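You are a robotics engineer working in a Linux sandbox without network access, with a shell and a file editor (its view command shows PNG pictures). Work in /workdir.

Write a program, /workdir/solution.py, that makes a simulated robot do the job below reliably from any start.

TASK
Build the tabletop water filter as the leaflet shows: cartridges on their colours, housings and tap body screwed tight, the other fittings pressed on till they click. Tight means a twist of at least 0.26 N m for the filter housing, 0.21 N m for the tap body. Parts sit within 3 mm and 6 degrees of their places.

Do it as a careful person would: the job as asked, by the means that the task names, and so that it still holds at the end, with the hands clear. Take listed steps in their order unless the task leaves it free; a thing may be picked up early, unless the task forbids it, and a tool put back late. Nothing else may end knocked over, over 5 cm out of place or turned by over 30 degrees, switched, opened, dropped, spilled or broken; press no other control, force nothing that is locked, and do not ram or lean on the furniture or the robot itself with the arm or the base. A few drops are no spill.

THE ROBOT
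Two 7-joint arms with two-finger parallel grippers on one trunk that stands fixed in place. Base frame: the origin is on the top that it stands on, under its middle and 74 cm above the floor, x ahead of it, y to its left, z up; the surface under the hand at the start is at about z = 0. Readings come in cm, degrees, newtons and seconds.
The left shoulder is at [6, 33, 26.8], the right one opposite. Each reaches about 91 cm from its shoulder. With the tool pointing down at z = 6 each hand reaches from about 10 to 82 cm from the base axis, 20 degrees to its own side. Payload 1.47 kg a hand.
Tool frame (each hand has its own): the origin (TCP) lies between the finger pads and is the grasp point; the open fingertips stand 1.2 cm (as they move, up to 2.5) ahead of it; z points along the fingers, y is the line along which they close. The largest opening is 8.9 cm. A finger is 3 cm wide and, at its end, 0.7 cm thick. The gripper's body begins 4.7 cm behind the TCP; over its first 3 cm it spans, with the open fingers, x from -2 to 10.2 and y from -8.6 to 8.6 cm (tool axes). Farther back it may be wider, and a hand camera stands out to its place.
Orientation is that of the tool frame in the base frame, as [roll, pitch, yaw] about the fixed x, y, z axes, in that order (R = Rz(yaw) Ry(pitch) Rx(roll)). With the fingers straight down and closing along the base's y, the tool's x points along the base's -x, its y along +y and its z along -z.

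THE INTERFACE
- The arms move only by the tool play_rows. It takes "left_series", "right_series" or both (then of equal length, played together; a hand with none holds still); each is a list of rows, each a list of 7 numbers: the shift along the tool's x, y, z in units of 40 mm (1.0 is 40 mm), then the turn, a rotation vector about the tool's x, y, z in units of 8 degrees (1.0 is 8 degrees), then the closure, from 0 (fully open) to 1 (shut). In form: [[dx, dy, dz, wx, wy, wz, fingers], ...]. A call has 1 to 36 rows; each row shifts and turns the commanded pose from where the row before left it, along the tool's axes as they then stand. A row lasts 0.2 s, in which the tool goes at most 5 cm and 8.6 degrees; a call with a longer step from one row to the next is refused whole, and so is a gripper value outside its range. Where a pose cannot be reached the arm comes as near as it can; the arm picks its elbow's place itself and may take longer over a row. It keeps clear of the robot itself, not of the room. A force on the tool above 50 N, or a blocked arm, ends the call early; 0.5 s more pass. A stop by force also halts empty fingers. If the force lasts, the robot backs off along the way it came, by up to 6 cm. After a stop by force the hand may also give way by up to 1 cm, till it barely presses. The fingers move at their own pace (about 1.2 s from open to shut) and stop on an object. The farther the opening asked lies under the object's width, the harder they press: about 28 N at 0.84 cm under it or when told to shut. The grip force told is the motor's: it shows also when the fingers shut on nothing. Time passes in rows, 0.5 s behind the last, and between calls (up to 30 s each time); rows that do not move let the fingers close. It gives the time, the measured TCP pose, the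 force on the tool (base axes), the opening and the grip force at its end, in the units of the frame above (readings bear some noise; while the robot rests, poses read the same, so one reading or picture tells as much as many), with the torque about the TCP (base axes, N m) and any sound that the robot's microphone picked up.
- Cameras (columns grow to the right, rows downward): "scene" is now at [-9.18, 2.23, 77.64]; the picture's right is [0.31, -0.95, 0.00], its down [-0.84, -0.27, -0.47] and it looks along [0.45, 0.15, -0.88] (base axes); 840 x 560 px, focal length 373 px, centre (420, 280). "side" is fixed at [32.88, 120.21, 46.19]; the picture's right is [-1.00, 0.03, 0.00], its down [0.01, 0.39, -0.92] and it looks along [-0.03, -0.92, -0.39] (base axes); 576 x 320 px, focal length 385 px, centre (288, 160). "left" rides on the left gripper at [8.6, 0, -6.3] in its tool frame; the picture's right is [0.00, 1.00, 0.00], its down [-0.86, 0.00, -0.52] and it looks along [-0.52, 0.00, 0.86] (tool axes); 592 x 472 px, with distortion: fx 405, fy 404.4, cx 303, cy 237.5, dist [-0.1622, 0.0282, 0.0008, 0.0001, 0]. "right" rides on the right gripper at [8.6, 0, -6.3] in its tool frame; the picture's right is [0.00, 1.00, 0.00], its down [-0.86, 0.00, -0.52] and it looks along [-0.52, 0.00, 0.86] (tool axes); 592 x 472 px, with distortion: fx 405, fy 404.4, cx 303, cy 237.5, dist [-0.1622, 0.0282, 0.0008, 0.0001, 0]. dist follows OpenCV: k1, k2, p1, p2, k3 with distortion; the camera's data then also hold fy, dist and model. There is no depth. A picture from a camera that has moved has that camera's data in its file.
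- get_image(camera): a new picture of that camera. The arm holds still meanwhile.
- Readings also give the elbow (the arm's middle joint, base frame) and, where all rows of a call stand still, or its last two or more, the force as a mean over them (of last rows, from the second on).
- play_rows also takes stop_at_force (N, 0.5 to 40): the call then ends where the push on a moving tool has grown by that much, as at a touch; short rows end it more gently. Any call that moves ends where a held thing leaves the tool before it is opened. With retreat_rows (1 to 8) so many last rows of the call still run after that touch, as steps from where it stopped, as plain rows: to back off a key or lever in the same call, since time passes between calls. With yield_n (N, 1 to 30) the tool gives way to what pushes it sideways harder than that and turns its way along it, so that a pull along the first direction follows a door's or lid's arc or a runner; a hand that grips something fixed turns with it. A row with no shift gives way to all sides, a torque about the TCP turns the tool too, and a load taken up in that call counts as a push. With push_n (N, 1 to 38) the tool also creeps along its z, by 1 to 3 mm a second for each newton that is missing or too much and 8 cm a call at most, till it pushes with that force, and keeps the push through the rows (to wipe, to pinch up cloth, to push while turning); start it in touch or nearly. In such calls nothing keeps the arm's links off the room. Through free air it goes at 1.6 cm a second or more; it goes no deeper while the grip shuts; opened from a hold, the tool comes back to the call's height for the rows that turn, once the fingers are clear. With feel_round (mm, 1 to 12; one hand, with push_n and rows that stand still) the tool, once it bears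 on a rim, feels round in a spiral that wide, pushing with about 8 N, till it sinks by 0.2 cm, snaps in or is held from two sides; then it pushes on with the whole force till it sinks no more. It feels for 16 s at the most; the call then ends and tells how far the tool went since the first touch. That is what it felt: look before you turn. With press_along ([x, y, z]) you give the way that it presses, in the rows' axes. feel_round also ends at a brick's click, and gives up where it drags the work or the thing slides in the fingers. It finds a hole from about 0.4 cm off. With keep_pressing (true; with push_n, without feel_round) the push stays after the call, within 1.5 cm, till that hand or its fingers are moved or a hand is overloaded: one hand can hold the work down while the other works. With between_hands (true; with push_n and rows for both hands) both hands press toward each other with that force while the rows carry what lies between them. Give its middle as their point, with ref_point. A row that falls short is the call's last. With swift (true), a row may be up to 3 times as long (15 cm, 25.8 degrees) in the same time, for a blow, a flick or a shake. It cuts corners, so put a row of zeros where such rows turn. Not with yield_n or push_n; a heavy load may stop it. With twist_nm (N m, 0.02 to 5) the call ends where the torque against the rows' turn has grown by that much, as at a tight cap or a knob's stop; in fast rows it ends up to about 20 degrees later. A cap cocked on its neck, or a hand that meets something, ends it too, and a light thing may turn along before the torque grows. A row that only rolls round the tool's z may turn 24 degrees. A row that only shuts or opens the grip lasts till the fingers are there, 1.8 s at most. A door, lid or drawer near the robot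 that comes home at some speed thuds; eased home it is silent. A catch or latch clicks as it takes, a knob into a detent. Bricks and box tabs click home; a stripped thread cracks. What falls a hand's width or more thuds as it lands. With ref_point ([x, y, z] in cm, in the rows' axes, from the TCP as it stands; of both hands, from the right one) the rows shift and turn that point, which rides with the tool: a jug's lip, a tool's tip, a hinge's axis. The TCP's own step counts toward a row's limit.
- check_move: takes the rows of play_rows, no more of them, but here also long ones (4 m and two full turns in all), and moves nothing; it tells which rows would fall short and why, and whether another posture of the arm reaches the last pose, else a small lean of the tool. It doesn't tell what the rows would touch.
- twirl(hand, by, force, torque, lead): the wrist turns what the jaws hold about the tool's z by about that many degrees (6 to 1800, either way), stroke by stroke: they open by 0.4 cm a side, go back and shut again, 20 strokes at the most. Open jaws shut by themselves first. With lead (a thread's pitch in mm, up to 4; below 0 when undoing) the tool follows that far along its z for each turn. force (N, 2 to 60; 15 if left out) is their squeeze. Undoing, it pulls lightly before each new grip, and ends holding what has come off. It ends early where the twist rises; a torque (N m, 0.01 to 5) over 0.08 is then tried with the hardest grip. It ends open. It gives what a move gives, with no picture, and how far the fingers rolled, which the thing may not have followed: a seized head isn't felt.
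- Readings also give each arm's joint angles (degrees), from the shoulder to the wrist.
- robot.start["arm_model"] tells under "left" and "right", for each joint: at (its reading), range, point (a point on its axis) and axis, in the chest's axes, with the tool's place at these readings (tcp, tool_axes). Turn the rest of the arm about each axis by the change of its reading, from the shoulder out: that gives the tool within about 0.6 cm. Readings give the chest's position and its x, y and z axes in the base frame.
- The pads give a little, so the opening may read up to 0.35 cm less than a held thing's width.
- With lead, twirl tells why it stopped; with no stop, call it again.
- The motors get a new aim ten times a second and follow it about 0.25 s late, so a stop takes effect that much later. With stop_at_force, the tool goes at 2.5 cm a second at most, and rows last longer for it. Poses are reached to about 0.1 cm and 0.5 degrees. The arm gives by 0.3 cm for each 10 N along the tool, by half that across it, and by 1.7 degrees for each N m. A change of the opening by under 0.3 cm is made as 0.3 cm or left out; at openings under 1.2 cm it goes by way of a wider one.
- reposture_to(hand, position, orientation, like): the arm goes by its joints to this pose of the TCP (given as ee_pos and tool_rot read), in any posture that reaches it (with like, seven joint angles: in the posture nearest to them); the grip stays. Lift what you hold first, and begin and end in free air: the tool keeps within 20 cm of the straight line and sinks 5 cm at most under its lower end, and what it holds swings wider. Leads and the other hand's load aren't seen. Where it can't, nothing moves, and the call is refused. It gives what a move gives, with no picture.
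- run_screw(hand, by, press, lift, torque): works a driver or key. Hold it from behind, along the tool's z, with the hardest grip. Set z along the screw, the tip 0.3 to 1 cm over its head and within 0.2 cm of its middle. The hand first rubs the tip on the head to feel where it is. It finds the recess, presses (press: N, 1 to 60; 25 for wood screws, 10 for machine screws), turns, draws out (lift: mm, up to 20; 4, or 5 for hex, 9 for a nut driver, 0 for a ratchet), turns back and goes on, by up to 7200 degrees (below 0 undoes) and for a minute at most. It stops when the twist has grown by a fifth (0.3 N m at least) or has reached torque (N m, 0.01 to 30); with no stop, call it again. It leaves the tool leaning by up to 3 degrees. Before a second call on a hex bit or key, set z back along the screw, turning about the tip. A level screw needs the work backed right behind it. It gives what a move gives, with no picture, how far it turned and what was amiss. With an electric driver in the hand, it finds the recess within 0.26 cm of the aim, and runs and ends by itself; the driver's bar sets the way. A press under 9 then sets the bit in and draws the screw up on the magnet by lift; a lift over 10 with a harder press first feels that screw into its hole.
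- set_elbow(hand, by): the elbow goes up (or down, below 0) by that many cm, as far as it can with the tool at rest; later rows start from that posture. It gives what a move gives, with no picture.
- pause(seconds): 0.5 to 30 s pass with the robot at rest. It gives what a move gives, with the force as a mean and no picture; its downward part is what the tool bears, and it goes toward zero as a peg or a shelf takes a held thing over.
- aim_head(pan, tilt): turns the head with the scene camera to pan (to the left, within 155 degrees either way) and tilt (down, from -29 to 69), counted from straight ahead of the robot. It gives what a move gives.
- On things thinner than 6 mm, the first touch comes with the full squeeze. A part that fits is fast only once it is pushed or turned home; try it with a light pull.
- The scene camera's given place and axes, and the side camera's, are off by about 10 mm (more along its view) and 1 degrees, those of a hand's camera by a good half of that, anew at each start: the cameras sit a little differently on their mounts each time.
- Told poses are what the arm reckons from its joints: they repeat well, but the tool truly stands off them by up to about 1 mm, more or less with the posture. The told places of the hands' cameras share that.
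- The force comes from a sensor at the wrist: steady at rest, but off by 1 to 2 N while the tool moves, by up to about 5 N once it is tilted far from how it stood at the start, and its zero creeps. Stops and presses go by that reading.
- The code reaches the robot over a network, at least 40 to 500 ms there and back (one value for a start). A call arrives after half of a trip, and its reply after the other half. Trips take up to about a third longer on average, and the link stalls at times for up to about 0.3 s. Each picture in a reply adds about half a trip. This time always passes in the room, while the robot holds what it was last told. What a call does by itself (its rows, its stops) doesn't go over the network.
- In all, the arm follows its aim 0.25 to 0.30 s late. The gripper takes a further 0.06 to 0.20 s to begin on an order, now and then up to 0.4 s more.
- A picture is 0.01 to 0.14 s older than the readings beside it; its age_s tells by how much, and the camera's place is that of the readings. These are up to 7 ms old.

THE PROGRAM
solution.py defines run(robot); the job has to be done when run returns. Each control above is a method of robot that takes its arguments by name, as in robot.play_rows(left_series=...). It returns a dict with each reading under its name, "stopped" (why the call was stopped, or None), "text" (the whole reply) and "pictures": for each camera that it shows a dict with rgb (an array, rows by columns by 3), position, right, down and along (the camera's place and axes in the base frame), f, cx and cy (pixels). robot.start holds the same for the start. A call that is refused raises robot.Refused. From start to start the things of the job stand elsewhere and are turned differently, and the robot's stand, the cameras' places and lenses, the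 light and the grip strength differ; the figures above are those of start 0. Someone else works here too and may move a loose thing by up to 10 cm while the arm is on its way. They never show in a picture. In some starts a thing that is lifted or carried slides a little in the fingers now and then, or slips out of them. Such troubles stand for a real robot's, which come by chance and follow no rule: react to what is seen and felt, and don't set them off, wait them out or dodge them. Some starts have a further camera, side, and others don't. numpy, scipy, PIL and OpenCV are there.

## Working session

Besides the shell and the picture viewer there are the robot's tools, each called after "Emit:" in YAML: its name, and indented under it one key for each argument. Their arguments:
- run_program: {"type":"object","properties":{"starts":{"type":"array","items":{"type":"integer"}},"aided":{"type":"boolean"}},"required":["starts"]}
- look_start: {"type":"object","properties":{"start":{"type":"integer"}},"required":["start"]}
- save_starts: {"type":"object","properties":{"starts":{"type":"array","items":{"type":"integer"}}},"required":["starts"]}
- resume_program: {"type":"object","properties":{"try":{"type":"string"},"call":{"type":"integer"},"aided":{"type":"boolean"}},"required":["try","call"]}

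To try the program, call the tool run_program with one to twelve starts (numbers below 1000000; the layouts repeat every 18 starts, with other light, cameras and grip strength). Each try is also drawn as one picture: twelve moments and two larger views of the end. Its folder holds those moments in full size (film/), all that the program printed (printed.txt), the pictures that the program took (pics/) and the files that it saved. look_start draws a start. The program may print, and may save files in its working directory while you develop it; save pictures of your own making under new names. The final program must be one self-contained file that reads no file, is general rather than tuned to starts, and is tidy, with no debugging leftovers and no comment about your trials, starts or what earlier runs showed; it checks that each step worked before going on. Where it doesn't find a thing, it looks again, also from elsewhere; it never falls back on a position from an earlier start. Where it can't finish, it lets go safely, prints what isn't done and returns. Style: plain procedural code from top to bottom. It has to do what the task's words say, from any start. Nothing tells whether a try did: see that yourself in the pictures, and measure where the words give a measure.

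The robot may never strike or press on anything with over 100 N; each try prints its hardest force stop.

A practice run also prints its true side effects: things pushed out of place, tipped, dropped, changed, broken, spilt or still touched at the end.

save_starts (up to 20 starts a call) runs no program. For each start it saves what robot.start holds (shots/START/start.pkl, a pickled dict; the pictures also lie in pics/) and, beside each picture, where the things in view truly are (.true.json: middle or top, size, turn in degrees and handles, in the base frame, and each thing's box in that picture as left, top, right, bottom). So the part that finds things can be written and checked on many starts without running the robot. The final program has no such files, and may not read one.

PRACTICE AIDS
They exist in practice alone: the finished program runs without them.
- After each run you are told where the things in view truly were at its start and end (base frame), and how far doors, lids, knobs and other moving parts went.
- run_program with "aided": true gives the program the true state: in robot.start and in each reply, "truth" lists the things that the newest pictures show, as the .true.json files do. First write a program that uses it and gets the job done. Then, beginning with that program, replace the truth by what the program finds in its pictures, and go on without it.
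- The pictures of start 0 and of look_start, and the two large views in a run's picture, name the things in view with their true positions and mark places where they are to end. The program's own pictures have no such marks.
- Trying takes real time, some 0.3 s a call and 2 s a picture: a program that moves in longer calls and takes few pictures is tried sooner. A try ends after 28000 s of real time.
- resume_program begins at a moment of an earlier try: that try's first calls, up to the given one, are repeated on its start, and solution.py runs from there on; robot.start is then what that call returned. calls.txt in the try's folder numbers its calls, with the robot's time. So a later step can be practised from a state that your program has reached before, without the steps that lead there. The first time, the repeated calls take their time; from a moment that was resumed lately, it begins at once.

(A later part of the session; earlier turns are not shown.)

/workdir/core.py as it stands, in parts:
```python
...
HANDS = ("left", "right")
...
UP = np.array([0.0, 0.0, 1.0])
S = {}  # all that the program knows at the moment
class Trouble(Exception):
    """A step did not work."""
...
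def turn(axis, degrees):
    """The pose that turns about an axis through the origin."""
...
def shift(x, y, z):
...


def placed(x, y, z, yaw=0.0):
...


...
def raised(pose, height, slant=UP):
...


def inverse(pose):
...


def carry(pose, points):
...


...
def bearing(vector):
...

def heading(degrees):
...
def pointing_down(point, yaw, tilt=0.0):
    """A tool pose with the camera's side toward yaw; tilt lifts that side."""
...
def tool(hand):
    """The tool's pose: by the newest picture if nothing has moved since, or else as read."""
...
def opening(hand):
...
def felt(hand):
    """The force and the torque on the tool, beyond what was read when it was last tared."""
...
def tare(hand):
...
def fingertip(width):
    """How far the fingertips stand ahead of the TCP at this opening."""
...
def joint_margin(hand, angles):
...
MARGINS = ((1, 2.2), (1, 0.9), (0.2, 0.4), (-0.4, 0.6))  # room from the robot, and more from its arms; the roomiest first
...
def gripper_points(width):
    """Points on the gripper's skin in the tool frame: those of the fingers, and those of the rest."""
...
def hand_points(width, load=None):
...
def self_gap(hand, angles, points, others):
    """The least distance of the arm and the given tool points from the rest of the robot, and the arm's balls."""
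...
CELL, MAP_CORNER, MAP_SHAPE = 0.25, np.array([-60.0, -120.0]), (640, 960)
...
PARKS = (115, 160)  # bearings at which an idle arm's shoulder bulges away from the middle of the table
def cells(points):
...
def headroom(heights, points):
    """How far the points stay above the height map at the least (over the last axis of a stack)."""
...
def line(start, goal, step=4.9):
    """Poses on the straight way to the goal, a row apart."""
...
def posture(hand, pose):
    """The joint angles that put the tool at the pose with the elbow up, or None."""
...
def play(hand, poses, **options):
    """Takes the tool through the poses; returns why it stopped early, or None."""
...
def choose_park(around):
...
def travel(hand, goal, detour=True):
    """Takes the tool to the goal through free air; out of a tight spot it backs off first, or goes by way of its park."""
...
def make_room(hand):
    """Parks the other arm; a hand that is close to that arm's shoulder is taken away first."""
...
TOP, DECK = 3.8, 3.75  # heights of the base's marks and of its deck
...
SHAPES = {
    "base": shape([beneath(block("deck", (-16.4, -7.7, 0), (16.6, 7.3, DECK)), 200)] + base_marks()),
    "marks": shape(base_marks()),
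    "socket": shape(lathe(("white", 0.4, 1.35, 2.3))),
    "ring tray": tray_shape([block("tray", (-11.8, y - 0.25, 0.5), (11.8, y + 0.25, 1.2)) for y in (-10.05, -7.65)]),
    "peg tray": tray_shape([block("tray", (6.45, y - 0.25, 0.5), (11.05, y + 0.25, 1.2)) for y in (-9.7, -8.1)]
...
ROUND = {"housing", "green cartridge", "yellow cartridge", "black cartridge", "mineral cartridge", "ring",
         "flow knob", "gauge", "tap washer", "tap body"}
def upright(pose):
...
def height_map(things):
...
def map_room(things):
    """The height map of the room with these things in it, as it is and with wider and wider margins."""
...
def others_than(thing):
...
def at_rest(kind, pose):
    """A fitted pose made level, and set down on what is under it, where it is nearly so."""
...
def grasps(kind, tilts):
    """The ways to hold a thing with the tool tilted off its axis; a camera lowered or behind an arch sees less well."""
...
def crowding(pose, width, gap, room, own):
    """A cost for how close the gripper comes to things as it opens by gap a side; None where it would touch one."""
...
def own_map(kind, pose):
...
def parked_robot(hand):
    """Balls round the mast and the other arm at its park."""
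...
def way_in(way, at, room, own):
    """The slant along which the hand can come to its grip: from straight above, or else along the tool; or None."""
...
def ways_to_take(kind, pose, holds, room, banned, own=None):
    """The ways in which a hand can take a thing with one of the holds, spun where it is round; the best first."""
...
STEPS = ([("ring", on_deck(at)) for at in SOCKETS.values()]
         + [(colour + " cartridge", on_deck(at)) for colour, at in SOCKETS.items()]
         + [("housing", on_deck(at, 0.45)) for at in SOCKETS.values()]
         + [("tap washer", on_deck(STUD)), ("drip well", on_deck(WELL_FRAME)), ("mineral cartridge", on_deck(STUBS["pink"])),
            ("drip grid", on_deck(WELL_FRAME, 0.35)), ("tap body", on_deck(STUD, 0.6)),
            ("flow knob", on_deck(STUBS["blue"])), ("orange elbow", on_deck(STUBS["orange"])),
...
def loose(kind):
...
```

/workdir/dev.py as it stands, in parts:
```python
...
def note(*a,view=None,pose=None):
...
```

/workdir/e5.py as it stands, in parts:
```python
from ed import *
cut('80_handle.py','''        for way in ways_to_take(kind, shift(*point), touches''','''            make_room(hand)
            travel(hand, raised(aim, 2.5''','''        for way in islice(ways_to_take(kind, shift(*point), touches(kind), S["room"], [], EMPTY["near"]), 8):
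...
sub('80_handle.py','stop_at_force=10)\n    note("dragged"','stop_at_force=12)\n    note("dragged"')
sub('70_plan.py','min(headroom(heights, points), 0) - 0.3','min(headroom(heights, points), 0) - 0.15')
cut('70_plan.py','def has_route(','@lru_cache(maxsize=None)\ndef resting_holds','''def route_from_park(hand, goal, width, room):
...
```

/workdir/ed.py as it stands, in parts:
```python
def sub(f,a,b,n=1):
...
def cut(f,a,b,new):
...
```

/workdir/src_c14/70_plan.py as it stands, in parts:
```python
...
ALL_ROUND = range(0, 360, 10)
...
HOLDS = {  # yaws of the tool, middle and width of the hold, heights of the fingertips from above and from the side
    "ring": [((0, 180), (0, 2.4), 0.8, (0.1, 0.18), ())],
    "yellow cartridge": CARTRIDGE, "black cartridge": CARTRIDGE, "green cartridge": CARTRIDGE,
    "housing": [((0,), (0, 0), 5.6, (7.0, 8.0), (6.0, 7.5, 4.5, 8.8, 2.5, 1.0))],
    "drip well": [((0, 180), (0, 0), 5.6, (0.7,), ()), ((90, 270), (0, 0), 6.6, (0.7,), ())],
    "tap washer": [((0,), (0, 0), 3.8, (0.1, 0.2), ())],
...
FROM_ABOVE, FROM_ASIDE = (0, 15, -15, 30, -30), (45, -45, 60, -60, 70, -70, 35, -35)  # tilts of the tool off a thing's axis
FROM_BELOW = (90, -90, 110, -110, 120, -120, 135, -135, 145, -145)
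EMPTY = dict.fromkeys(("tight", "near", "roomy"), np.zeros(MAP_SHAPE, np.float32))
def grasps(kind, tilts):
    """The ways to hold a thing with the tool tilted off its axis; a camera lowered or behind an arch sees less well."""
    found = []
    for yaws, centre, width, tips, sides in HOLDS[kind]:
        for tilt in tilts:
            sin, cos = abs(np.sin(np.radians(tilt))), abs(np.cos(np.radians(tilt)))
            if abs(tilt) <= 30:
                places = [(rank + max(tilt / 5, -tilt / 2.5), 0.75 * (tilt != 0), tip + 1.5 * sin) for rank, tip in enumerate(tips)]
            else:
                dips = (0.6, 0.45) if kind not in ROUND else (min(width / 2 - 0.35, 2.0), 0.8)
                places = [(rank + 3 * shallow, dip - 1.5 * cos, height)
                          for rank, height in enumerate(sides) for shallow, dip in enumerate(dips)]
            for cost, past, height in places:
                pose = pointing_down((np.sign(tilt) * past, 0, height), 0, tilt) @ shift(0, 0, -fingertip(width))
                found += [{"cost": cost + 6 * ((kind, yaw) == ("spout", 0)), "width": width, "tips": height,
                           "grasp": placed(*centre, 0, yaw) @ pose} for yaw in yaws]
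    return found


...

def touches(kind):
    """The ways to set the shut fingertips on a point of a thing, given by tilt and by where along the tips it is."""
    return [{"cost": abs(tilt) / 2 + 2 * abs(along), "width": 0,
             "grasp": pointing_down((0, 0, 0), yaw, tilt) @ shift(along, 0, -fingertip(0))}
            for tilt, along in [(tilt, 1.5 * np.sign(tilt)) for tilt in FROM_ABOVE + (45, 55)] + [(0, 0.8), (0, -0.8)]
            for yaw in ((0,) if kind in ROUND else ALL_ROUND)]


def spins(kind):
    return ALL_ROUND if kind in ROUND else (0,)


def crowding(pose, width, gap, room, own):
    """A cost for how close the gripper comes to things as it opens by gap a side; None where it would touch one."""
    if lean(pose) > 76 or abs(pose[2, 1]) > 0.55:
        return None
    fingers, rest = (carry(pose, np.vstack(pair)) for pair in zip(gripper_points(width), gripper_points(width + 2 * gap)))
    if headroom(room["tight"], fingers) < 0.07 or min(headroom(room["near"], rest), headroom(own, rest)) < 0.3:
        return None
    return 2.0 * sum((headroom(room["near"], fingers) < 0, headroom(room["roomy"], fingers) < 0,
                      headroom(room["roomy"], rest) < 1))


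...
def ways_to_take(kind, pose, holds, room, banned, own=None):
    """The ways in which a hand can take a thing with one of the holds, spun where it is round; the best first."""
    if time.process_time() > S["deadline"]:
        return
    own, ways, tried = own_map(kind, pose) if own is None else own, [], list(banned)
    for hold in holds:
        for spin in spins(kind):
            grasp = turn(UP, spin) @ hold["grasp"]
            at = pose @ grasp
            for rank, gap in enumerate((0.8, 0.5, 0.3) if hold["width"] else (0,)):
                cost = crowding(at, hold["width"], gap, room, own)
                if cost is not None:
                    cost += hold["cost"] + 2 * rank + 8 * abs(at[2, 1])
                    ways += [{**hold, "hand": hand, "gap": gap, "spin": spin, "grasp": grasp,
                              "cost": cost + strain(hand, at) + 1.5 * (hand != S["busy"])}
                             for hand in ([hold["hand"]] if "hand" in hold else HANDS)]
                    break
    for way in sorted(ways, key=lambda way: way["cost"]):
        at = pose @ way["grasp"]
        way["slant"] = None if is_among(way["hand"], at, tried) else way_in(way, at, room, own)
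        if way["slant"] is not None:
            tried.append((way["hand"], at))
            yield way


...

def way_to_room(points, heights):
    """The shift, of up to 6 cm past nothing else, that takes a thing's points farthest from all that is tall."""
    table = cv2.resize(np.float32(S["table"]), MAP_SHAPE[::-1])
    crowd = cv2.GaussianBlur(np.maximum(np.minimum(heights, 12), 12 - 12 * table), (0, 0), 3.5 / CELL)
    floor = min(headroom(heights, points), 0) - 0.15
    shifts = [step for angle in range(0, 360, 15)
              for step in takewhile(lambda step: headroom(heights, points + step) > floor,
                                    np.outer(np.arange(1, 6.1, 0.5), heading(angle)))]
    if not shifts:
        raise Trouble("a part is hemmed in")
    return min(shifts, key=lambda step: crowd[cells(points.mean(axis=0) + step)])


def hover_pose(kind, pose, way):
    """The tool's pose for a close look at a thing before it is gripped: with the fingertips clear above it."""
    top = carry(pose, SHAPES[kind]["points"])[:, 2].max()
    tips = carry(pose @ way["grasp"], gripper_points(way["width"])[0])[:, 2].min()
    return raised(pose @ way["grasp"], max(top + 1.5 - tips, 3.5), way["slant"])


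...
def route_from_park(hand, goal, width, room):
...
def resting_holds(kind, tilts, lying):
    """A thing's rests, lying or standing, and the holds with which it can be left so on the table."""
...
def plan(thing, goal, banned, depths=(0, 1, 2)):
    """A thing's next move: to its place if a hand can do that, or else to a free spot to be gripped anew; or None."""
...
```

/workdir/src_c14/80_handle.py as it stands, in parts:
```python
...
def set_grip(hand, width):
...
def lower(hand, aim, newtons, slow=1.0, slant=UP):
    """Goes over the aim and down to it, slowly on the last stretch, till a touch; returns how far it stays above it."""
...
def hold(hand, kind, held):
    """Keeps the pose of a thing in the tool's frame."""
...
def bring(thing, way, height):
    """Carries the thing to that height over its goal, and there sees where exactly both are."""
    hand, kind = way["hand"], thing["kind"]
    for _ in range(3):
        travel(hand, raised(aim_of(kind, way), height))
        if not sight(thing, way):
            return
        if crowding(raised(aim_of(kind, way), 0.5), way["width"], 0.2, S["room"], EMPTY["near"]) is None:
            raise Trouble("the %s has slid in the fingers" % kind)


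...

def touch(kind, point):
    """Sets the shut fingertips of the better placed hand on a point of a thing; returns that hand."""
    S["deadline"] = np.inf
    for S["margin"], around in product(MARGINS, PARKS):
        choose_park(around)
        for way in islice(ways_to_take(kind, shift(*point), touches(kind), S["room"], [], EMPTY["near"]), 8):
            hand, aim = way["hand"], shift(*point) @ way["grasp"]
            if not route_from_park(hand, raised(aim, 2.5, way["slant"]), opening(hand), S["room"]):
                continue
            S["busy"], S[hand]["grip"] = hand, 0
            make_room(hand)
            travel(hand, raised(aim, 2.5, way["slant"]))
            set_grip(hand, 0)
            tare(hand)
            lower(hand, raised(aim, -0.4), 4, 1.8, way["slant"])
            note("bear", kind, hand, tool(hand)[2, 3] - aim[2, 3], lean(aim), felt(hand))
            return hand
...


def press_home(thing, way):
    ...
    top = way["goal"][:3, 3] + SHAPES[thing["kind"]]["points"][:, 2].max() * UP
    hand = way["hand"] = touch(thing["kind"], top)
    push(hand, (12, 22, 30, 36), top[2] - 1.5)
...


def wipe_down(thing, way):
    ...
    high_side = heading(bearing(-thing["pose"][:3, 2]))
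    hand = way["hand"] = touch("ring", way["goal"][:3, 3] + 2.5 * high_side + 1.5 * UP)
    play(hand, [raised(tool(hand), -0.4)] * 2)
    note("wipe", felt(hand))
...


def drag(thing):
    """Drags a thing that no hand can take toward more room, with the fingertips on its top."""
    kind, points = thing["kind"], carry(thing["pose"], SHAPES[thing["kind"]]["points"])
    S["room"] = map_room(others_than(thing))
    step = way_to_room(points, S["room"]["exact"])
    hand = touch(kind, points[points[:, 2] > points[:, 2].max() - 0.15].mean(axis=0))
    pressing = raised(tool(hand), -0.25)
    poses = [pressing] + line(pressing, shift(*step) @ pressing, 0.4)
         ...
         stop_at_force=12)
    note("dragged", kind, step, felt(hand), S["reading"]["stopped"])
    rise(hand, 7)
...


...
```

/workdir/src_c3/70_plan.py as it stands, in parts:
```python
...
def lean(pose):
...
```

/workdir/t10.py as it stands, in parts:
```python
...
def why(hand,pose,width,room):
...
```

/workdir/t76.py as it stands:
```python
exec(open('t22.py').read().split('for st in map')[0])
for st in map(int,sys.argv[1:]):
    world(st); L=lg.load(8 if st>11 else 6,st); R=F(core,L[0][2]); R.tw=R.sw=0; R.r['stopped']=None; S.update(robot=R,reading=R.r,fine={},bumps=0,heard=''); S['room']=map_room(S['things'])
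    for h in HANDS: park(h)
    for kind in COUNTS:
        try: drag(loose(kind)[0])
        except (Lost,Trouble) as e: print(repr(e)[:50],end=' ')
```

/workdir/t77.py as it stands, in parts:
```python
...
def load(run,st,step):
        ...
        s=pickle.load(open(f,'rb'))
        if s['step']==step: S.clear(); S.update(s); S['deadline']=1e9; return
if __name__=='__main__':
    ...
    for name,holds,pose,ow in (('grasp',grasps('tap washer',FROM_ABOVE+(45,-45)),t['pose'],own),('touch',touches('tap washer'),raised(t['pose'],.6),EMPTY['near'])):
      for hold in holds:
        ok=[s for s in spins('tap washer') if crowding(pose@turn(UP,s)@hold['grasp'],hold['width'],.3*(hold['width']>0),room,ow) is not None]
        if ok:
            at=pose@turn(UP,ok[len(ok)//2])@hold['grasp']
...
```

```bash
cd /workdir && cat > t80.py <<'E'
from t77 import *
for st in (113,115,117,124):
    load(19,st,9); t=loose('tap washer')[0]; room=map_room(others_than(t)); S['margin']=MARGINS[0]
    print(st,t['pose'][:3,3])
    for h in HANDS:
      for tilt in (0,8,-8):
        best=None
        for s in range(-150,151,30):
            at=pointing_down(t['pose'][:3,3]+2.5*UP,bearing(t['pose'][:3,3]-S[h]['points'][1])+s,tilt); a=posture(h,at)
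            if a is not None:
                g=self_gap(h,a,hand_points(5)[::3],parked_robot(h))[0]; m=joint_margin(h,a)
                if best is None or min(g,m-5)>best[0]: best=(min(g,m-5),s,why(h,at,5,room))
        print('   ',h,tilt,best and best[1:])
    for m in MARGINS:
      for pk in PARKS:
        S['margin']=m; choose_park(pk)
        print(m,pk,[(w['hand'][0],round(float(w['cost']),1)) for w in islice(ways_to_take('tap washer',t['pose'],grasps('tap washer',(0,)),room,[]),2)],end='; ')
    print()
print(S['left']['range'])
E
python3 t80.py
```

```text
113 [ 22.08 -46.2    1.2 ]
    left 0 None
    left 8 None
    left -8 None
    right 0 (-150, '[-39. -29.   0. 181.  -0.  28. 150.] m-0 gap1.6 head13.1')
    right 8 (-150, '[-39. -23.   3. 175.  -4.  35. 157.] m6 gap4.7 head11.9')
    right -8 (0, '[-39. -22.   0. 174.  -0.  36.  -0.] m7 gap5.1 head11.9')
(1, 2.2) 115 []; (1, 2.2) 160 []; (1, 0.9) 115 []; (1, 0.9) 160 []; (0.2, 0.4) 115 []; (0.2, 0.4) 160 []; (-0.4, 0.6) 115 []; (-0.4, 0.6) 160 []; 
115 [ 26.4  -32.83   1.2 ]
    left 0 (-150, '[  73.   58.   -0.   61.    0.   61. -150.] m25 gap1.5 head13.1')
    left 8 (-90, '[ 70.  58.   1.  61.   8.  62. -96.] m60 gap4.4 head11.9')
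    left -8 (90, '[70. 58.  1. 61.  8. 62. 84.] m60 gap4.4 head11.9')
    right 0 (-150, '[  0. -31.  -0. 182.  -0.  29. 150.] m-1 gap1.2 head13.1')
    right 8 (150, '[   0.  -24.   -3.  176.    4.   35. -156.] m5 gap4.3 head11.9')
    right -8 (0, '[  0. -23.  -0. 175.  -0.  36.  -0.] m6 gap4.7 head11.9')
(1, 2.2) 115 []; (1, 2.2) 160 [('l', 4.0), ('l', 4.1)]; (1, 0.9) 115 [('l', 4.0), ('l', 4.1)]; (1, 0.9) 160 [('l', 4.0), ('l', 4.1)]; (0.2, 0.4) 115 [('l', 4.0), ('l', 4.1)]; (0.2, 0.4) 160 [('l', 4.0), ('l', 4.1)]; (-0.4, 0.6) 115 [('l', 4.0), ('l', 4.1)]; (-0.4, 0.6) 160 [('l', 4.0), ('l', 4.1)]; 
117 [ 21.22 -35.72   1.2 ]
    left 0 (-60, '[ 78.  62.  -0.  52.  -0.  65. -60.] m55 gap-4.1 head13.1')
    left 8 (-90, '[ 75.  63.   1.  52.   8.  66. -96.] m55 gap-1.2 head11.9')
    left -8 (90, '[75. 63.  1. 52.  8. 66. 84.] m55 gap-1.2 head11.9')
    right 0 (-150, '[-10. -58.   0. 192.   0.  45. 150.] m-11 gap-4.0 head13.1')
    right 8 (-150, '[ -8. -42.   3. 185.  -2.  43. 156.] m-4 gap-0.5 head11.9')
    right -8 (0, '[-10. -40.   0. 185.   0.  43.   0.] m-4 gap-0.1 head11.9')
(1, 2.2) 115 []; (1, 2.2) 160 []; (1, 0.9) 115 []; (1, 0.9) 160 [('l', 4.6), ('l', 4.6)]; (0.2, 0.4) 115 []; (0.2, 0.4) 160 [('l', 4.6), ('l', 4.6)]; (-0.4, 0.6) 115 []; (-0.4, 0.6) 160 [('l', 4.6), ('l', 4.6)]; 
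124 [ 27.05 -40.57   1.2 ]
    left 0 None
    left 8 None
    left -8 None
    right 0 (-150, '[-20. -24.  -0. 178.   0.  26. 150.] m3 gap3.2 head13.1')
    right 8 (150, '[ -20.  -19.   -3.  172.    5.   34. -157.] m9 gap6.2 head11.9')
    right -8 (0, '[-20. -18.   0. 171.   0.  35.  -0.] m10 gap6.6 head11.9')
(1, 2.2) 115 []; (1, 2.2) 160 []; (1, 0.9) 115 []; (1, 0.9) 160 []; (0.2, 0.4) 115 []; (0.2, 0.4) 160 []; (-0.4, 0.6) 115 []; (-0.4, 0.6) 160 []; 
[[-175.  175.]
 [-116.  118.]
 [-175.  175.]
 [  -3.  181.]
 [-175.  175.]
 [ -95.  178.]
 [-175.  175.]]
```

```bash
cd /workdir && cat > e12.py <<'E'
from ed import *
sub('70_plan.py','''        for tilt in tilts:
            sin, cos = abs(np.sin(np.radians(tilt))), abs(np.cos(np.radians(tilt)))
            if abs(tilt) <= 30:
''','''        for tilt in tilts + (10, -10) * (kind == "tap washer"):
            sin, cos = abs(np.sin(np.radians(tilt))), abs(np.cos(np.radians(tilt)))
            if kind == "tap washer" and tilt:  # of so thin a thing, a tilted pad holds only what its corner gets
                places = [(abs(tilt) / 2 + 50 * (1.4 - past) * sin, past, 0.1 + 1.5 * sin)
                          for past in (0.95, 0.45, 0) if (1.4 - past) * sin < 0.25]
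            elif abs(tilt) <= 30:
''')
sub('80_handle.py','''def touch(kind, point):
    """Sets the shut fingertips of the better placed hand on a point of a thing; returns that hand."""
    S["deadline"] = np.inf
    for S["margin"], around in product(MARGINS, PARKS):
''','''def touch(kind, *points):
    """Sets the shut fingertips of the better placed hand on one of a thing's points; returns that hand."""
    S["deadline"] = np.inf
    for S["margin"], around, point in product(MARGINS, PARKS, points):
''')
sub('80_handle.py','''    hand = touch(kind, points[points[:, 2] > points[:, 2].max() - 0.15].mean(axis=0))
''','''    top = points[points[:, 2] > points[:, 2].max() - 0.15]
    rim = [top[(top @ heading(bearing(step) + angle)).argmax()] for angle in (0, 40, -40, 80, -80, 130, -130, 180)]
    hand = touch(kind, top.mean(axis=0), *(0.3 * top.mean(axis=0) + 0.7 * spot for spot in rim))
''')
E
cp -r src src_c15pre; python3 e12.py && python3 build.py x/a.py && cat > t81.py <<'E'
from t77 import *
for st in (113,115,117,124):
    load(19,st,9); t=loose('tap washer')[0]; goal=S['base']['pose']@STEPS[9][1]; t0=time.process_time()
    w=plan(t,goal,[]); print(st,w['hand'],w['final'],round(lean(w['grasp'])),w['grasp'][:3,3],S['margin'],round(time.process_time()-t0,1))
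for st in (115,124):
    load(19,st,10); t=loose('tap washer')[0]; b=S['base']['pose']; goal=b@STEPS[9][1]; t0=time.process_time()
    w=plan(t,goal,[]); print(st,w and (w['hand'],w['final'],round(lean(w['grasp'])),w['grasp'][:3,3],S['margin']),round(time.process_time()-t0,1))
    kind='tap washer'; points=carry(t['pose'],SHAPES[kind]['points']); S['room']=map_room(others_than(t)); step=way_to_room(points,S['room']['exact'])
    print('  to',(inverse(b)@shift(*step)@t['pose'])[:3,3])
    top = points[points[:, 2] > points[:, 2].max() - 0.15]; S['deadline']=1e9; S['margin']=MARGINS[0]; choose_park(115)
    rim = [top[(top @ heading(bearing(step) + angle)).argmax()] for angle in (0, 40, -40, 80, -80, 130, -130, 180)]
    for p in [top.mean(axis=0), *(0.3 * top.mean(axis=0) + 0.7 * spot for spot in rim)]:
        o=[]
        for way in islice(ways_to_take(kind, shift(*p), touches(kind), S["room"], [], EMPTY["near"]), 3):
            aim=shift(*p)@way['grasp']; pr=raised(aim,-.25)
            n=len(list(takewhile(lambda pose: headroom(S["room"]["tight"], carry(pose, hand_points(0))) > 0, line(pr,shift(*step)@pr,.4))))
            o.append((way['hand'][0],round(lean(aim)),n,bool(route_from_park(way['hand'], raised(aim, 2.5, way["slant"]), 0, S["room"]))))
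        print('   ',carry(inverse(b),p),o)
    t['pose']=shift(*step)@t['pose']; w=plan(t,goal,[]); print('  then',w and (w['hand'],w['final'],round(lean(w['grasp'])),w['grasp'][:3,3],S['margin']))
E
python3 t81.py
```

```text
113 right True 10 [-0.41  0.34  2.73] (1, 2.2) 1.4
115 left True 10 [-0.09 -0.52  2.73] (1, 2.2) 1.5
117 left True 30 [0.16 0.19 2.94] (1, 2.2) 2.2
124 right True 10 [-0.5   0.18  2.73] (1, 2.2) 1.2
115 None 9.5
  to [ 6.   -7.39  3.82]
    [ 5.75 -1.4   4.42] []
    [ 5.79 -2.63  4.42] [('l', 30, 0, True), ('l', 30, 0, True), ('l', 30, 0, True)]
    [ 6.57 -2.32  4.42] [('l', 30, 3, True), ('l', 30, 0, True), ('l', 30, 0, True)]
    [ 4.99 -2.36  4.42] [('r', 30, 2, True), ('l', 30, 2, True), ('l', 30, 2, True)]
    [ 6.97 -1.58  4.42] [('l', 0, 0, True), ('r', 0, 0, True), ('r', 45, 3, True)]
    [ 4.55 -1.65  4.42] [('l', 55, 0, True), ('r', 55, 1, True), ('l', 55, 1, True)]
    [ 6.67 -0.58  4.42] []
    [ 4.79 -0.63  4.42] []
    [ 5.72 -0.17  4.42] []
  then ('left', True, 10, array([-0.41,  0.34,  2.73]), (1, 2.2))
124 None 8.1
  to [ 6.81 -6.98  3.99]
    [ 6.49 -0.08  4.67] []
    [ 5.52 -0.93  4.64] []
    [ 7.83 -0.17  4.63] [('l', 0, 7, True)]
    [ 5.52 -0.93  4.64] []
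    [ 7.83 -0.17  4.63] [('l', 0, 7, True)]
    [ 5.52 -0.92  4.63] []
    [7.71 0.01 4.64] []
    [5.92 0.3  4.63] []
    [6.78 0.58 4.63] []
  then ('right', True, 10, array([-0.18, -0.5 ,  2.73]), (1, 2.2))
```

```bash
cd /workdir && cat > e12.py <<'E'
from ed import *
sub('70_plan.py','''                           "grasp": placed(*centre, 0, yaw) @ pose} for yaw in yaws]''',
'''                           "poor": cost > 13.5, "grasp": placed(*centre, 0, yaw) @ pose} for yaw in yaws]''')
sub('70_plan.py','''places = [(abs(tilt) / 2 + 50 * (1.4 - past) * sin, past, 0.1 + 1.5 * sin)''','''places = [(abs(tilt) / 3 + 65 * (1.4 - past) * sin, past, 0.1 + 1.5 * sin)''')
sub('70_plan.py','''    for hold in holds:
        for spin in spins(kind):
            grasp =''','''    for hold in (hold for hold in holds if not (hold.get("poor") and S["margin"] in MARGINS[:2])):
        for spin in spins(kind):
            grasp =''')
cut('70_plan.py','def way_to_room(','def hover_pose(','''def ways_to_room(points, heights):
    """Shifts, of up to 6 cm past nothing else, that take a thing's points away from all that is tall; the best first."""
    table = cv2.resize(np.float32(S["table"]), MAP_SHAPE[::-1])
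    crowd = cv2.GaussianBlur(np.maximum(np.minimum(heights, 12), 12 - 12 * table), (0, 0), 3.5 / CELL)
    inner = 0.92 * points + 0.08 * points.mean(axis=0)
    inner = inner[inner[:, 2] - heights[cells(inner)] > -0.2]
    shifts = [step for angle in range(0, 360, 10)
              for step in takewhile(lambda step: headroom(heights, inner + step) > -0.2,
                                    np.outer(np.arange(0.5, 6.1, 0.5), heading(angle)))]
    while shifts:
        best = min(shifts, key=lambda step: crowd[cells(points.mean(axis=0) + step)])
        shifts = [step for step in shifts if np.linalg.norm(step - best) > 1.2]
        yield best


''')
sub('80_handle.py','''def touch(kind, *points):
    """Sets the shut fingertips of the better placed hand on one of a thing's points; returns that hand."""
    S["deadline"] = np.inf
    for S["margin"], around, point in product(MARGINS, PARKS, points):
        choose_park(around)
        for way in islice(ways_to_take(kind, shift(*point), touches(kind), S["room"], [], EMPTY["near"]), 8):
            hand, aim = way["hand"], shift(*point) @ way["grasp"]
            if not route_from_park(hand, raised(aim, 2.5, way["slant"]), opening(hand), S["room"]):
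                continue
            S["busy"], S[hand]["grip"] = hand, 0
            make_room(hand)
            travel(hand, raised(aim, 2.5, way["slant"]))
            set_grip(hand, 0)
            tare(hand)
            lower(hand, raised(aim, -0.4), 4, 1.8, way["slant"])
            note("bear", kind, hand, tool(hand)[2, 3] - aim[2, 3], lean(aim), felt(hand))
            return hand
    raise Trouble("no fingertip gets at the %s" % kind)
''','''def touch(kind, way):
    """Sets the shut fingertips on a thing; returns the hand."""
    if not way:
        raise Trouble("no fingertip gets at the %s" % kind)
    hand, aim = way["hand"], way["aim"]
    S["busy"], S[hand]["grip"] = hand, 0
    make_room(hand)
    travel(hand, raised(aim, 2.5, way["slant"]))
    set_grip(hand, 0)
    tare(hand)
    lower(hand, raised(aim, -0.4), 4, 1.8, way["slant"])
    note("bear", kind, hand, tool(hand)[2, 3] - aim[2, 3], lean(aim), felt(hand))
    return hand
''')
sub('80_handle.py','touch(thing["kind"], top)','touch(thing["kind"], way_to_touch(thing["kind"], [top], S["room"]))')
sub('80_handle.py','''    hand = way["hand"] = touch("ring", way["goal"][:3, 3] + 2.5 * high_side + 1.5 * UP)
''','''    spot = way["goal"][:3, 3] + 2.5 * high_side + 1.5 * UP
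    hand = way["hand"] = touch("ring", way_to_touch("ring", [spot], S["room"]))
''')
cut('80_handle.py','    kind, points = thing["kind"], carry(thing["pose"], SHAPES[thing["kind"]]["points"])','    note("dragged"','''    kind, way = thing["kind"], way_to_drag(thing)
    hand = touch(kind, way)
    pressing = raised(tool(hand), -0.25)
    play(hand, [pressing] + line(pressing, shift(*way["step"]) @ pressing, 0.4), stop_at_force=12)
''')
sub('80_handle.py','note("dragged", kind, step,','note("dragged", kind, way["step"],')
open('/workdir/src/70_plan.py','a').write('''

def way_to_touch(kind, points, room):
    """A way to set the shut fingertips on one of these points of a thing, with the tool's pose as its aim; or None."""
    S["deadline"] = np.inf
    for S["margin"], around, point in product(MARGINS, PARKS, points):
        choose_park(around)
        for way in islice(ways_to_take(kind, shift(*point), touches(kind), room, [], EMPTY["near"]), 8):
            aim = shift(*point) @ way["grasp"]
            if route_from_park(way["hand"], raised(aim, 2.5, way["slant"]), opening(way["hand"]), room):
                return {**way, "aim": aim}
    return None


def way_to_drag(thing):
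    """A way to touch a thing's top from which the fingers can make a step toward more room; or None."""
    points, others = carry(thing["pose"], SHAPES[thing["kind"]]["points"]), others_than(thing)
    top = points[points[:, 2] > points[:, 2].max() - 0.35]
    for step in islice(ways_to_room(points, height_map(others)), 6):
        swept = map_room([{**other, "pose": shift(*-part * step) @ other["pose"]}
                          for other in others for part in np.linspace(0, 1, 7)])
        rim = [top[(top @ heading(bearing(step) + angle)).argmax()] for angle in (0, 40, -40, 80, -80, 130, -130, 180)]
        spots = [top.mean(axis=0)] + [0.3 * top.mean(axis=0) + 0.7 * spot for spot in rim]
        way = way_to_touch(thing["kind"], [(*spot[:2], points[:, 2].max()) for spot in spots], swept)
        if way:
            return {**way, "step": step}
    return None
''')
E
python3 e12.py && python3 build.py x/a.py && cat > t81.py <<'E'
from t77 import *
for st in (117,124):
    load(19,st,9); t=loose('tap washer')[0]; goal=S['base']['pose']@STEPS[9][1]; t0=time.process_time()
    w=plan(t,goal,[]); print(st,w['hand'],w['final'],round(lean(w['grasp'])),w['grasp'][:3,3],S['margin'],round(time.process_time()-t0,1))
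print(sorted({(round(h['cost'],1),round(lean(h['grasp'])),h['poor']) for h in grasps('tap washer',FROM_ABOVE)}))
print({k for k in HOLDS if k!='tap washer' for h in grasps(k,FROM_ABOVE+FROM_ASIDE) if h['poor']})
for st in (115,124):
    load(19,st,10); t=loose('tap washer')[0]; b=S['base']['pose']; goal=b@STEPS[9][1]
    for k in range(4):
        t0=time.process_time(); w=plan(t,goal,[]); print(st,(inverse(b)@t['pose'])[:3,3],w and (w['hand'],w['final'],round(lean(w['grasp'])),w['cost'],S['margin']),round(time.process_time()-t0,1))
        if w: break
        t0=time.process_time(); w=way_to_drag(t); print('  drag',w and (w['hand'],round(lean(w['aim'])),(inverse(b)@w['aim'])[:3,3],b[:3,:3].T@w['step']),round(time.process_time()-t0,1))
        if not w: break
        t['pose']=at_rest('tap washer',shift(*w['step'])@t['pose'])
E
python3 t81.py
```

```text
117 left True 10 [-0.18 -0.5   2.73] (1, 2.2) 2.6
124 right True 10 [-0.5   0.18  2.73] (1, 2.2) 1.1
[(0.0, 0, False), (1.0, 0, False), (np.float64(8.4), 10, np.False_), (np.float64(12.6), 15, np.False_), (np.float64(14.1), 10, np.True_), (np.float64(19.1), 10, np.True_), (np.float64(21.0), 15, np.True_), (np.float64(24.6), 30, np.True_)]
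set()
115 [ 5.75 -1.4   3.82] None 9.0Traceback (most recent call last):
  File "/workdir/t81.py", line 12, in <module>
    t0=time.process_time(); w=way_to_drag(t); print('  drag',w and (w['hand'],round(lean(w['aim'])),(inverse(b)@w['aim'])[:3,3],b[:3,:3].T@w['step']),round(time.process_time()-t0,1))
                              ~~~~~~~~~~~^^^
  File "/workdir/core.py", line 1645, in way_to_drag
    way = way_to_touch(thing["kind"], [(*spot[:2], points[:, 2].max()) for spot in spots], swept)
  File "/workdir/core.py", line 1631, in way_to_touch
    if route_from_park(way["hand"], raised(aim, 2.5, way["slant"]), opening(way["hand"]), room):
                                                                    ~~~~~~~^^^^^^^^^^^^^
  File "/workdir/core.py", line 126, in opening
    return S["reading"][hand + "_opening"]
           ~^^^^^^^^^^^
KeyError: 'reading'
```

```bash
cd /workdir && sed -i "s/S\['deadline'\]=1e9; return/S['deadline']=1e9; S['reading']={'left_opening':5.,'right_opening':5.}; return/" t77.py && python3 t81.py | tail -n +5
```

```text
115 [ 5.75 -1.4   3.82] None 9.5
  drag ('left', 55, array([ 4.5 , -2.79,  7.06]), array([-3.42, -0.75,  0.  ])) 0.2
115 [ 2.33 -2.15  3.82] None 9.4
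  drag ('left', 0, array([ 2.37, -2.94,  6.87]), array([ 0.76, -1.85,  0.  ])) 0.1
115 [ 3.09 -4.    3.82] None 9.6
  drag ('left', 0, array([ 3.1 , -3.99,  6.87]), array([ 0.25, -5.99,  0.  ])) 0.2
115 [ 3.34 -9.99  3.82] ('left', True, 0, np.float64(2.258374645813805), (1, 2.2)) 1.1
124 [ 6.83 -0.98  3.98] None 8.6
  drag ('right', 0, array([ 7.17, -1.55,  7.18]), array([-0.77, -0.64,  0.  ])) 0.1
124 [ 6.06 -1.62  3.98] None 8.5
  drag ('right', 0, array([ 6.4 , -2.19,  7.19]), array([ 0.49, -0.09, -0.  ])) 0.1
124 [ 6.55 -1.71  3.98] None 8.0
  drag ('right', 0, array([ 6.89, -2.28,  7.18]), array([-0.49,  0.09,  0.  ])) 0.1
124 [ 6.06 -1.62  3.98] None 8.2
  drag ('right', 0, array([ 6.4 , -2.19,  7.19]), array([ 0.49, -0.09, -0.  ])) 0.1
```

```bash
cd /workdir && cat > t82.py <<'E'
from t77 import *
kind='tap washer'
load(19,115,10); t=loose(kind)[0]; b=S['base']['pose']; room=map_room(others_than(t)); S['margin']=MARGINS[2]; choose_park(115)
for xy in ((2.33,-2.15),(3,-2.2),(5.75,-1.4),(6.06,-1.62)):
    pose=b@shift(*xy,3.82); own=own_map(kind,pose); print(xy)
    for h in grasps(kind,FROM_ABOVE):
        ok=[s for s in spins(kind) if crowding(pose@turn(UP,s)@h['grasp'],3.8,.3,room,own) is not None]
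        if ok: print('  ',round(lean(h['grasp'])*np.sign(h['grasp'][2,0])),round(h['cost']),ok,[[way_in({**h,'hand':hand,'gap':.3},pose@turn(UP,s)@h['grasp'],room,own) is not None for s in ok] for hand in HANDS])
    print('  ',len(list(ways_to_take(kind,pose,grasps(kind,FROM_ABOVE),room,[]))))
E
python3 t82.py
```

```text
(2.33, -2.15)
   30 25 [90] [[True], [True]]
   -30 25 [270] [[True], [True]]
   -10 14 [270] [[True], [True]]
   4
(3, -2.2)
   30 25 [90] [[True], [True]]
   -30 25 [270] [[True], [True]]
   4
(5.75, -1.4)
   0
(6.06, -1.62)
   0
```

```bash
cd /workdir && cat > t79.py <<'E'
from t77 import *
kind='tap washer'
load(19,115,10); t=loose(kind)[0]; b=S['base']['pose']; room=map_room(others_than(t))
H=sorted([h for h in grasps(kind,FROM_ABOVE) if lean(h['grasp'])<20 and h['cost']!=1],key=lambda h:h['cost']); costs=sorted({round(h['cost']) for h in H}); print(costs)
ring=SHAPES[kind]['points']
bold={**room,'tight':room['exact'],'near':room['tight']}
for rm,st in ((room,5),(bold,10)):
  for y in np.arange(0,-4.1,-.25):
    o='%5.2f '%y
    for x in np.arange(-10,10.1,.25):
        p=b@placed(x,y,DECK+.06,3)
        if headroom(room['exact'],carry(p,np.vstack([ring*(.9,.9,1),ring*(.5,.5,1)])))<-.15: o+=' '; continue
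        o+=next((str(costs.index(round(h['cost']))) for h in H if any(crowding(p@turn(UP,s)@h['grasp'],3.8,.3,rm,EMPTY['near']) is not None for s in range(0,360,st))),'.')
    print(o)
E
python3 t79.py
```

```text
[0, 8, 13, 14, 19, 21]
 0.00        .......                          .......                                  
-0.25      ..........                        .........                                 
-0.50     ............                     ............                                
-0.75   ...............                   ...............                              
-1.00 ...................                ..................                            
-1.25 44444444..444444444444          44.......444444........4          .              
-1.50 44444444444444444444443333333334445...4444444444.5444444333334.....              
-1.75 33333333333333333333322211122122333..443333333333335333322131    ..              
-2.00        33..3322332         1111122233333      223233323211                       
-2.25         111111111           1111111..           11121111                         
-2.50          1.11111             1111111             111111.                         
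-2.75           ......              ......              .....                          
-3.00            ....                ....                ...                           
-3.25            ...                 ...                  ..                           
-3.50             ..                  ..                  .                            
-3.75             .                   .                   .                            
-4.00             .                   .                   .                            
 0.00        .......                          .......                                  
-0.25      ..........                        .........                                 
-0.50     ............                     ............                                
-0.75   ...............                   ...............                              
-1.00 44444444.....444444                ......444.........                            
-1.25 4444444444444444444444          444444444444444444444444          .              
-1.50 333333333333333333333333111223223344444333334444443333332211314....              
-1.75 3333333333303223333332111111111222233333333333322233333211111    ..              
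-2.00        11111111111         1111111123200      002211111111                       
-2.25         111111111           111111111           11111111                         
-2.50          1111111             1111111             1111111                         
-2.75           ...11.              ...1..              1111.                          
-3.00            ....                ....                ...                           
-3.25            ...                 ...                  ..                           
-3.50             ..                  ..                  .                            
-3.75             .                   .                   .                            
-4.00             .                   .                   .                            
```

```bash
cd /workdir && cat > e12.py <<'E'
from ed import *
cut('70_plan.py','''    if headroom(room["tight"], fingers) < 0.07''','''        return None
    return 2.0 * sum(''','''    closest, close = (room["exact"], room["tight"]) if 0 < gap < 0.28 else (room["tight"], room["near"])
    if headroom(closest, fingers) < 0.07 or min(headroom(close, rest), headroom(own, rest)) < 0.3:
''')
sub('70_plan.py','''    for hold in (hold for hold in holds if not (hold.get("poor") and S["margin"] in MARGINS[:2])):
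''','''    bold = S["margin"] in MARGINS[2:]  # only then will a poor hold or the narrowest gap do
    for hold in (hold for hold in holds if bold or not hold.get("poor")):
''')
sub('70_plan.py','''enumerate((0.8, 0.5, 0.3) if hold["width"] else (0,))''','''enumerate((0.8, 0.5, 0.3, 0.25)[:3 + bold] if hold["width"] else (0,))''')
sub('80_handle.py','''way["width"], 0.2, S["room"], EMPTY["near"]) is None''','''way["width"], 0.3, S["room"], EMPTY["near"]) is None''')
cut('70_plan.py','    inner = 0.92 * points','    while shifts:','''    centre = points.mean(axis=0)
    inner = 0.85 * points + 0.15 * centre
    inner = inner[inner[:, 2] - heights[cells(inner)] > -0.2]

    def is_free(step):
        beneath_it = heights[cells(centre + step * (1 + 0.8 / np.linalg.norm(step)))]
        return headroom(heights, inner + step) > -0.2 and beneath_it > heights[cells(centre)] - 1

    shifts = [step for angle in range(0, 360, 10) for step in takewhile(is_free, np.outer(np.arange(0.5, 6.1, 0.5), heading(angle)))]
''')
sub('70_plan.py','crowd[cells(points.mean(axis=0) + step)]','crowd[cells(centre + step)]')
E
python3 e12.py && python3 build.py x/a.py && python3 t81.py | tail -n +5
```

```text
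115 [ 5.75 -1.4   3.82] None 10.1
  drag ('right', 30, array([ 6.85, -2.  ,  7.29]), array([ 0.89, -0.46, -0.  ])) 1.5
115 [ 6.64 -1.86  3.81] None 9.9
  drag ('right', 45, array([ 7.29, -1.95,  7.21]), array([-0.44,  0.23,  0.  ])) 0.1
115 [ 6.2  -1.63  3.82] None 9.8
  drag ('right', 45, array([ 6.85, -1.72,  7.21]), array([ 0.44, -0.23, -0.  ])) 0.1
115 [ 6.64 -1.86  3.81] None 9.8
  drag ('right', 45, array([ 7.29, -1.95,  7.21]), array([-0.44,  0.23,  0.  ])) 0.1
124 [ 6.83 -0.98  3.98] None 8.3
  drag ('right', 30, array([ 6.97, -2.11,  7.61]), array([-4.23, -1.53,  0.  ])) 0.2
124 [ 2.59 -2.51  3.98] ('right', True, 10, np.float64(23.685546372755294), (0.2, 0.4)) 4.9
```

```bash
cd /workdir && cat > e12.py <<'E'
from ed import *
cut('70_plan.py','def touches(kind):','def spins(kind):','''def touches(kind):
    """The ways to set the shut fingertips on a point of a thing, given by tilt, roll and where along the tips it is."""
    leans = [(tilt, 0, 1.5 * np.sign(tilt)) for tilt in FROM_ABOVE + (45, 55)] + [(0, 0, 0.8), (0, 0, -0.8), (0, 28, 0), (0, -28, 0)]
    return [{"cost": abs(tilt) / 2 + abs(roll) / 2 + 2 * abs(along), "width": 0,
             "grasp": pointing_down((0, 0, 0), yaw, tilt) @ turn((1, 0, 0), roll) @ shift(along, -0.7 * np.sign(roll), -fingertip(0))}
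            for tilt, roll, along in leans for yaw in ((0,) if kind in ROUND else ALL_ROUND)]


''')
E
python3 e12.py && python3 build.py x/a.py && cat > t82.py <<'E'
from t77 import *
kind='tap washer'
for h in touches(kind): print(round(carry(h['grasp'],gripper_points(0)[0])[:,2].min(),2),end=' ')
print()
load(19,115,10); thing=loose(kind)[0]; b=S['base']['pose']
points, others = carry(thing["pose"], SHAPES[thing["kind"]]["points"]), others_than(thing)
top = points[points[:, 2] > points[:, 2].max() - 0.35]
for step in islice(ways_to_room(points, height_map(others)), 8):
    swept = map_room([{**other, "pose": shift(*-part * step) @ other["pose"]} for other in others for part in np.linspace(0, 1, 7)])
    rim = [top[(top @ heading(bearing(step) + angle)).argmax()] for angle in (0, 40, -40, 80, -80, 130, -130, 180)]
    spots = [top.mean(axis=0)] + [0.3 * top.mean(axis=0) + 0.7 * spot for spot in rim]
    t0=time.process_time(); w = way_to_touch(thing["kind"], [(*spot[:2], points[:, 2].max()) for spot in spots], swept)
    print(b[:3,:3].T@step,w and (w['hand'],round(lean(w['aim'])),round(w['aim'][2,1],2),(inverse(b)@w['aim'])[:3,3],S['margin']),round(time.process_time()-t0,1))
E
python3 t82.py
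```

```text
0.0 0.0 0.0 0.0 0.0 0.0 0.0 0.0 0.0 0.0 0.0 
[-3.24 -1.33  0.  ] None 1.9
[ 0.89 -0.46 -0.  ] ('left', 28, np.float64(-0.47), array([ 6.49, -2.31,  6.91]), (1, 2.2)) 0.1
[-1.85 -0.76  0.  ] ('right', 45, np.float64(0.0), array([ 5.04, -2.29,  7.21]), (1, 2.2)) 0.1
[-0.37 -0.34  0.  ] ('left', 30, np.float64(0.0), array([ 4.7 , -2.22,  7.29]), (1, 2.2)) 0.1
[-5.5  -0.23  0.01] ('left', 45, np.float64(0.0), array([ 4.79, -2.93,  7.21]), (1, 2.2)) 0.1
[-4.   -0.16  0.  ] ('left', 45, np.float64(0.0), array([ 4.79, -2.93,  7.21]), (1, 2.2)) 0.1
```

```bash
cd /workdir && cat > e12.py <<'E'
from ed import *
cut('70_plan.py','def way_to_drag(thing):','        swept = map_room(','''def way_to_drag(thing):
    """A way to touch a thing's top from which the fingers can make a step toward room for a grip; or None."""
    kind, pose, others = thing["kind"], thing["pose"], others_than(thing)
    points, room = carry(pose, SHAPES[kind]["points"]), map_room(others)
    top = points[points[:, 2] > points[:, 2].max() - 0.35]
    _, holds = resting_holds(kind, FROM_ABOVE if upright(pose) else FROM_ASIDE + FROM_BELOW, not upright(pose))
    S["margin"], S["deadline"] = MARGINS[2], np.inf
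    steps = sorted(islice(ways_to_room(points, room["exact"]), 14),
                   key=lambda step: next(ways_to_take(kind, shift(*step) @ pose, holds, room, []), {"cost": 99})["cost"] // 12)
    for step in steps[:8]:
''')
sub('70_plan.py','way_to_touch(thing["kind"], [(*spot','way_to_touch(kind, [(*spot')
E
python3 e12.py && python3 build.py x/a.py && python3 t81.py | tail -n +5; python3 t76.py 13
```

```text
115 [ 5.75 -1.4   3.82] None 11.2
  drag ('right', 45, array([ 5.04, -2.29,  7.21]), array([-1.85, -0.76,  0.  ])) 2.3
115 [ 3.9  -2.16  3.82] ('left', True, 10, np.float64(17.371015472929308), (1, 2.2)) 1.0
124 [ 6.83 -0.98  3.98] None 10.0
  drag ('right', 45, array([ 6.28, -2.67,  7.54]), array([-2.35, -0.85,  0.  ])) 0.5
124 [ 4.47 -1.83  3.98] ('right', True, 0, np.float64(10.48842761849073), (1, 2.2)) 1.0
   bear housing left -0.40000000000000036 0.0 [0. 0. 0. 0. 0. 0.]
Lost('the housing has been dragged')    bear green cartridge left -0.40000000000000036 0.0 [0. 0. 0. 0. 0. 0.]
Lost('the green cartridge has been dragged')    bear yellow cartridge left -0.40000000000000036 0.0 [0. 0. 0. 0. 0. 0.]
Lost('the yellow cartridge has been dragged')    bear mineral cartridge left -0.40000000000000036 0.0 [0. 0. 0. 0. 0. 0.]
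Lost('the mineral cartridge has been dragged')    bear ring left -0.3999999999999999 0.0 [0. 0. 0. 0. 0. 0.]
Lost('the ring has been dragged')    bear red elbow left -0.3999999999999999 0.0 [0. 0. 0. 0. 0. 0.]
Lost('the red elbow has been dragged')    bear orange elbow left -0.3999999999999999 0.0 [0. 0. 0. 0. 0. 0.]
Lost('the orange elbow has been dragged')    bear flow knob right -0.40000000000000036 0.0 [0. 0. 0. 0. 0. 0.]
Lost('the flow knob has been dragged')    bear gauge right -0.39999999999999947 0.0 [0. 0. 0. 0. 0. 0.]
Lost('the gauge has been dragged')    bear drip grid right -0.40000000000000036 0.0 [0. 0. 0. 0. 0. 0.]
Lost('the drip grid has been dragged')    bear black cartridge left -0.40000000000000036 0.0 [0. 0. 0. 0. 0. 0.]
Lost('the black cartridge has been dragged')    bear tap washer left -0.3999999999999999 0.0 [0. 0. 0. 0. 0. 0.]
Lost('the tap washer has been dragged')    bear tap body left -0.40000000000000036 0.0 [0. 0. 0. 0. 0. 0.]
Lost('the tap body has been dragged')    bear drip well right -0.40000000000000036 0.0 [0. 0. 0. 0. 0. 0.]
Lost('the drip well has been dragged')    bear spout right -0.40000000000000213 0.0 [0. 0. 0. 0. 0. 0.]
Lost('the spout has been dragged') 
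```

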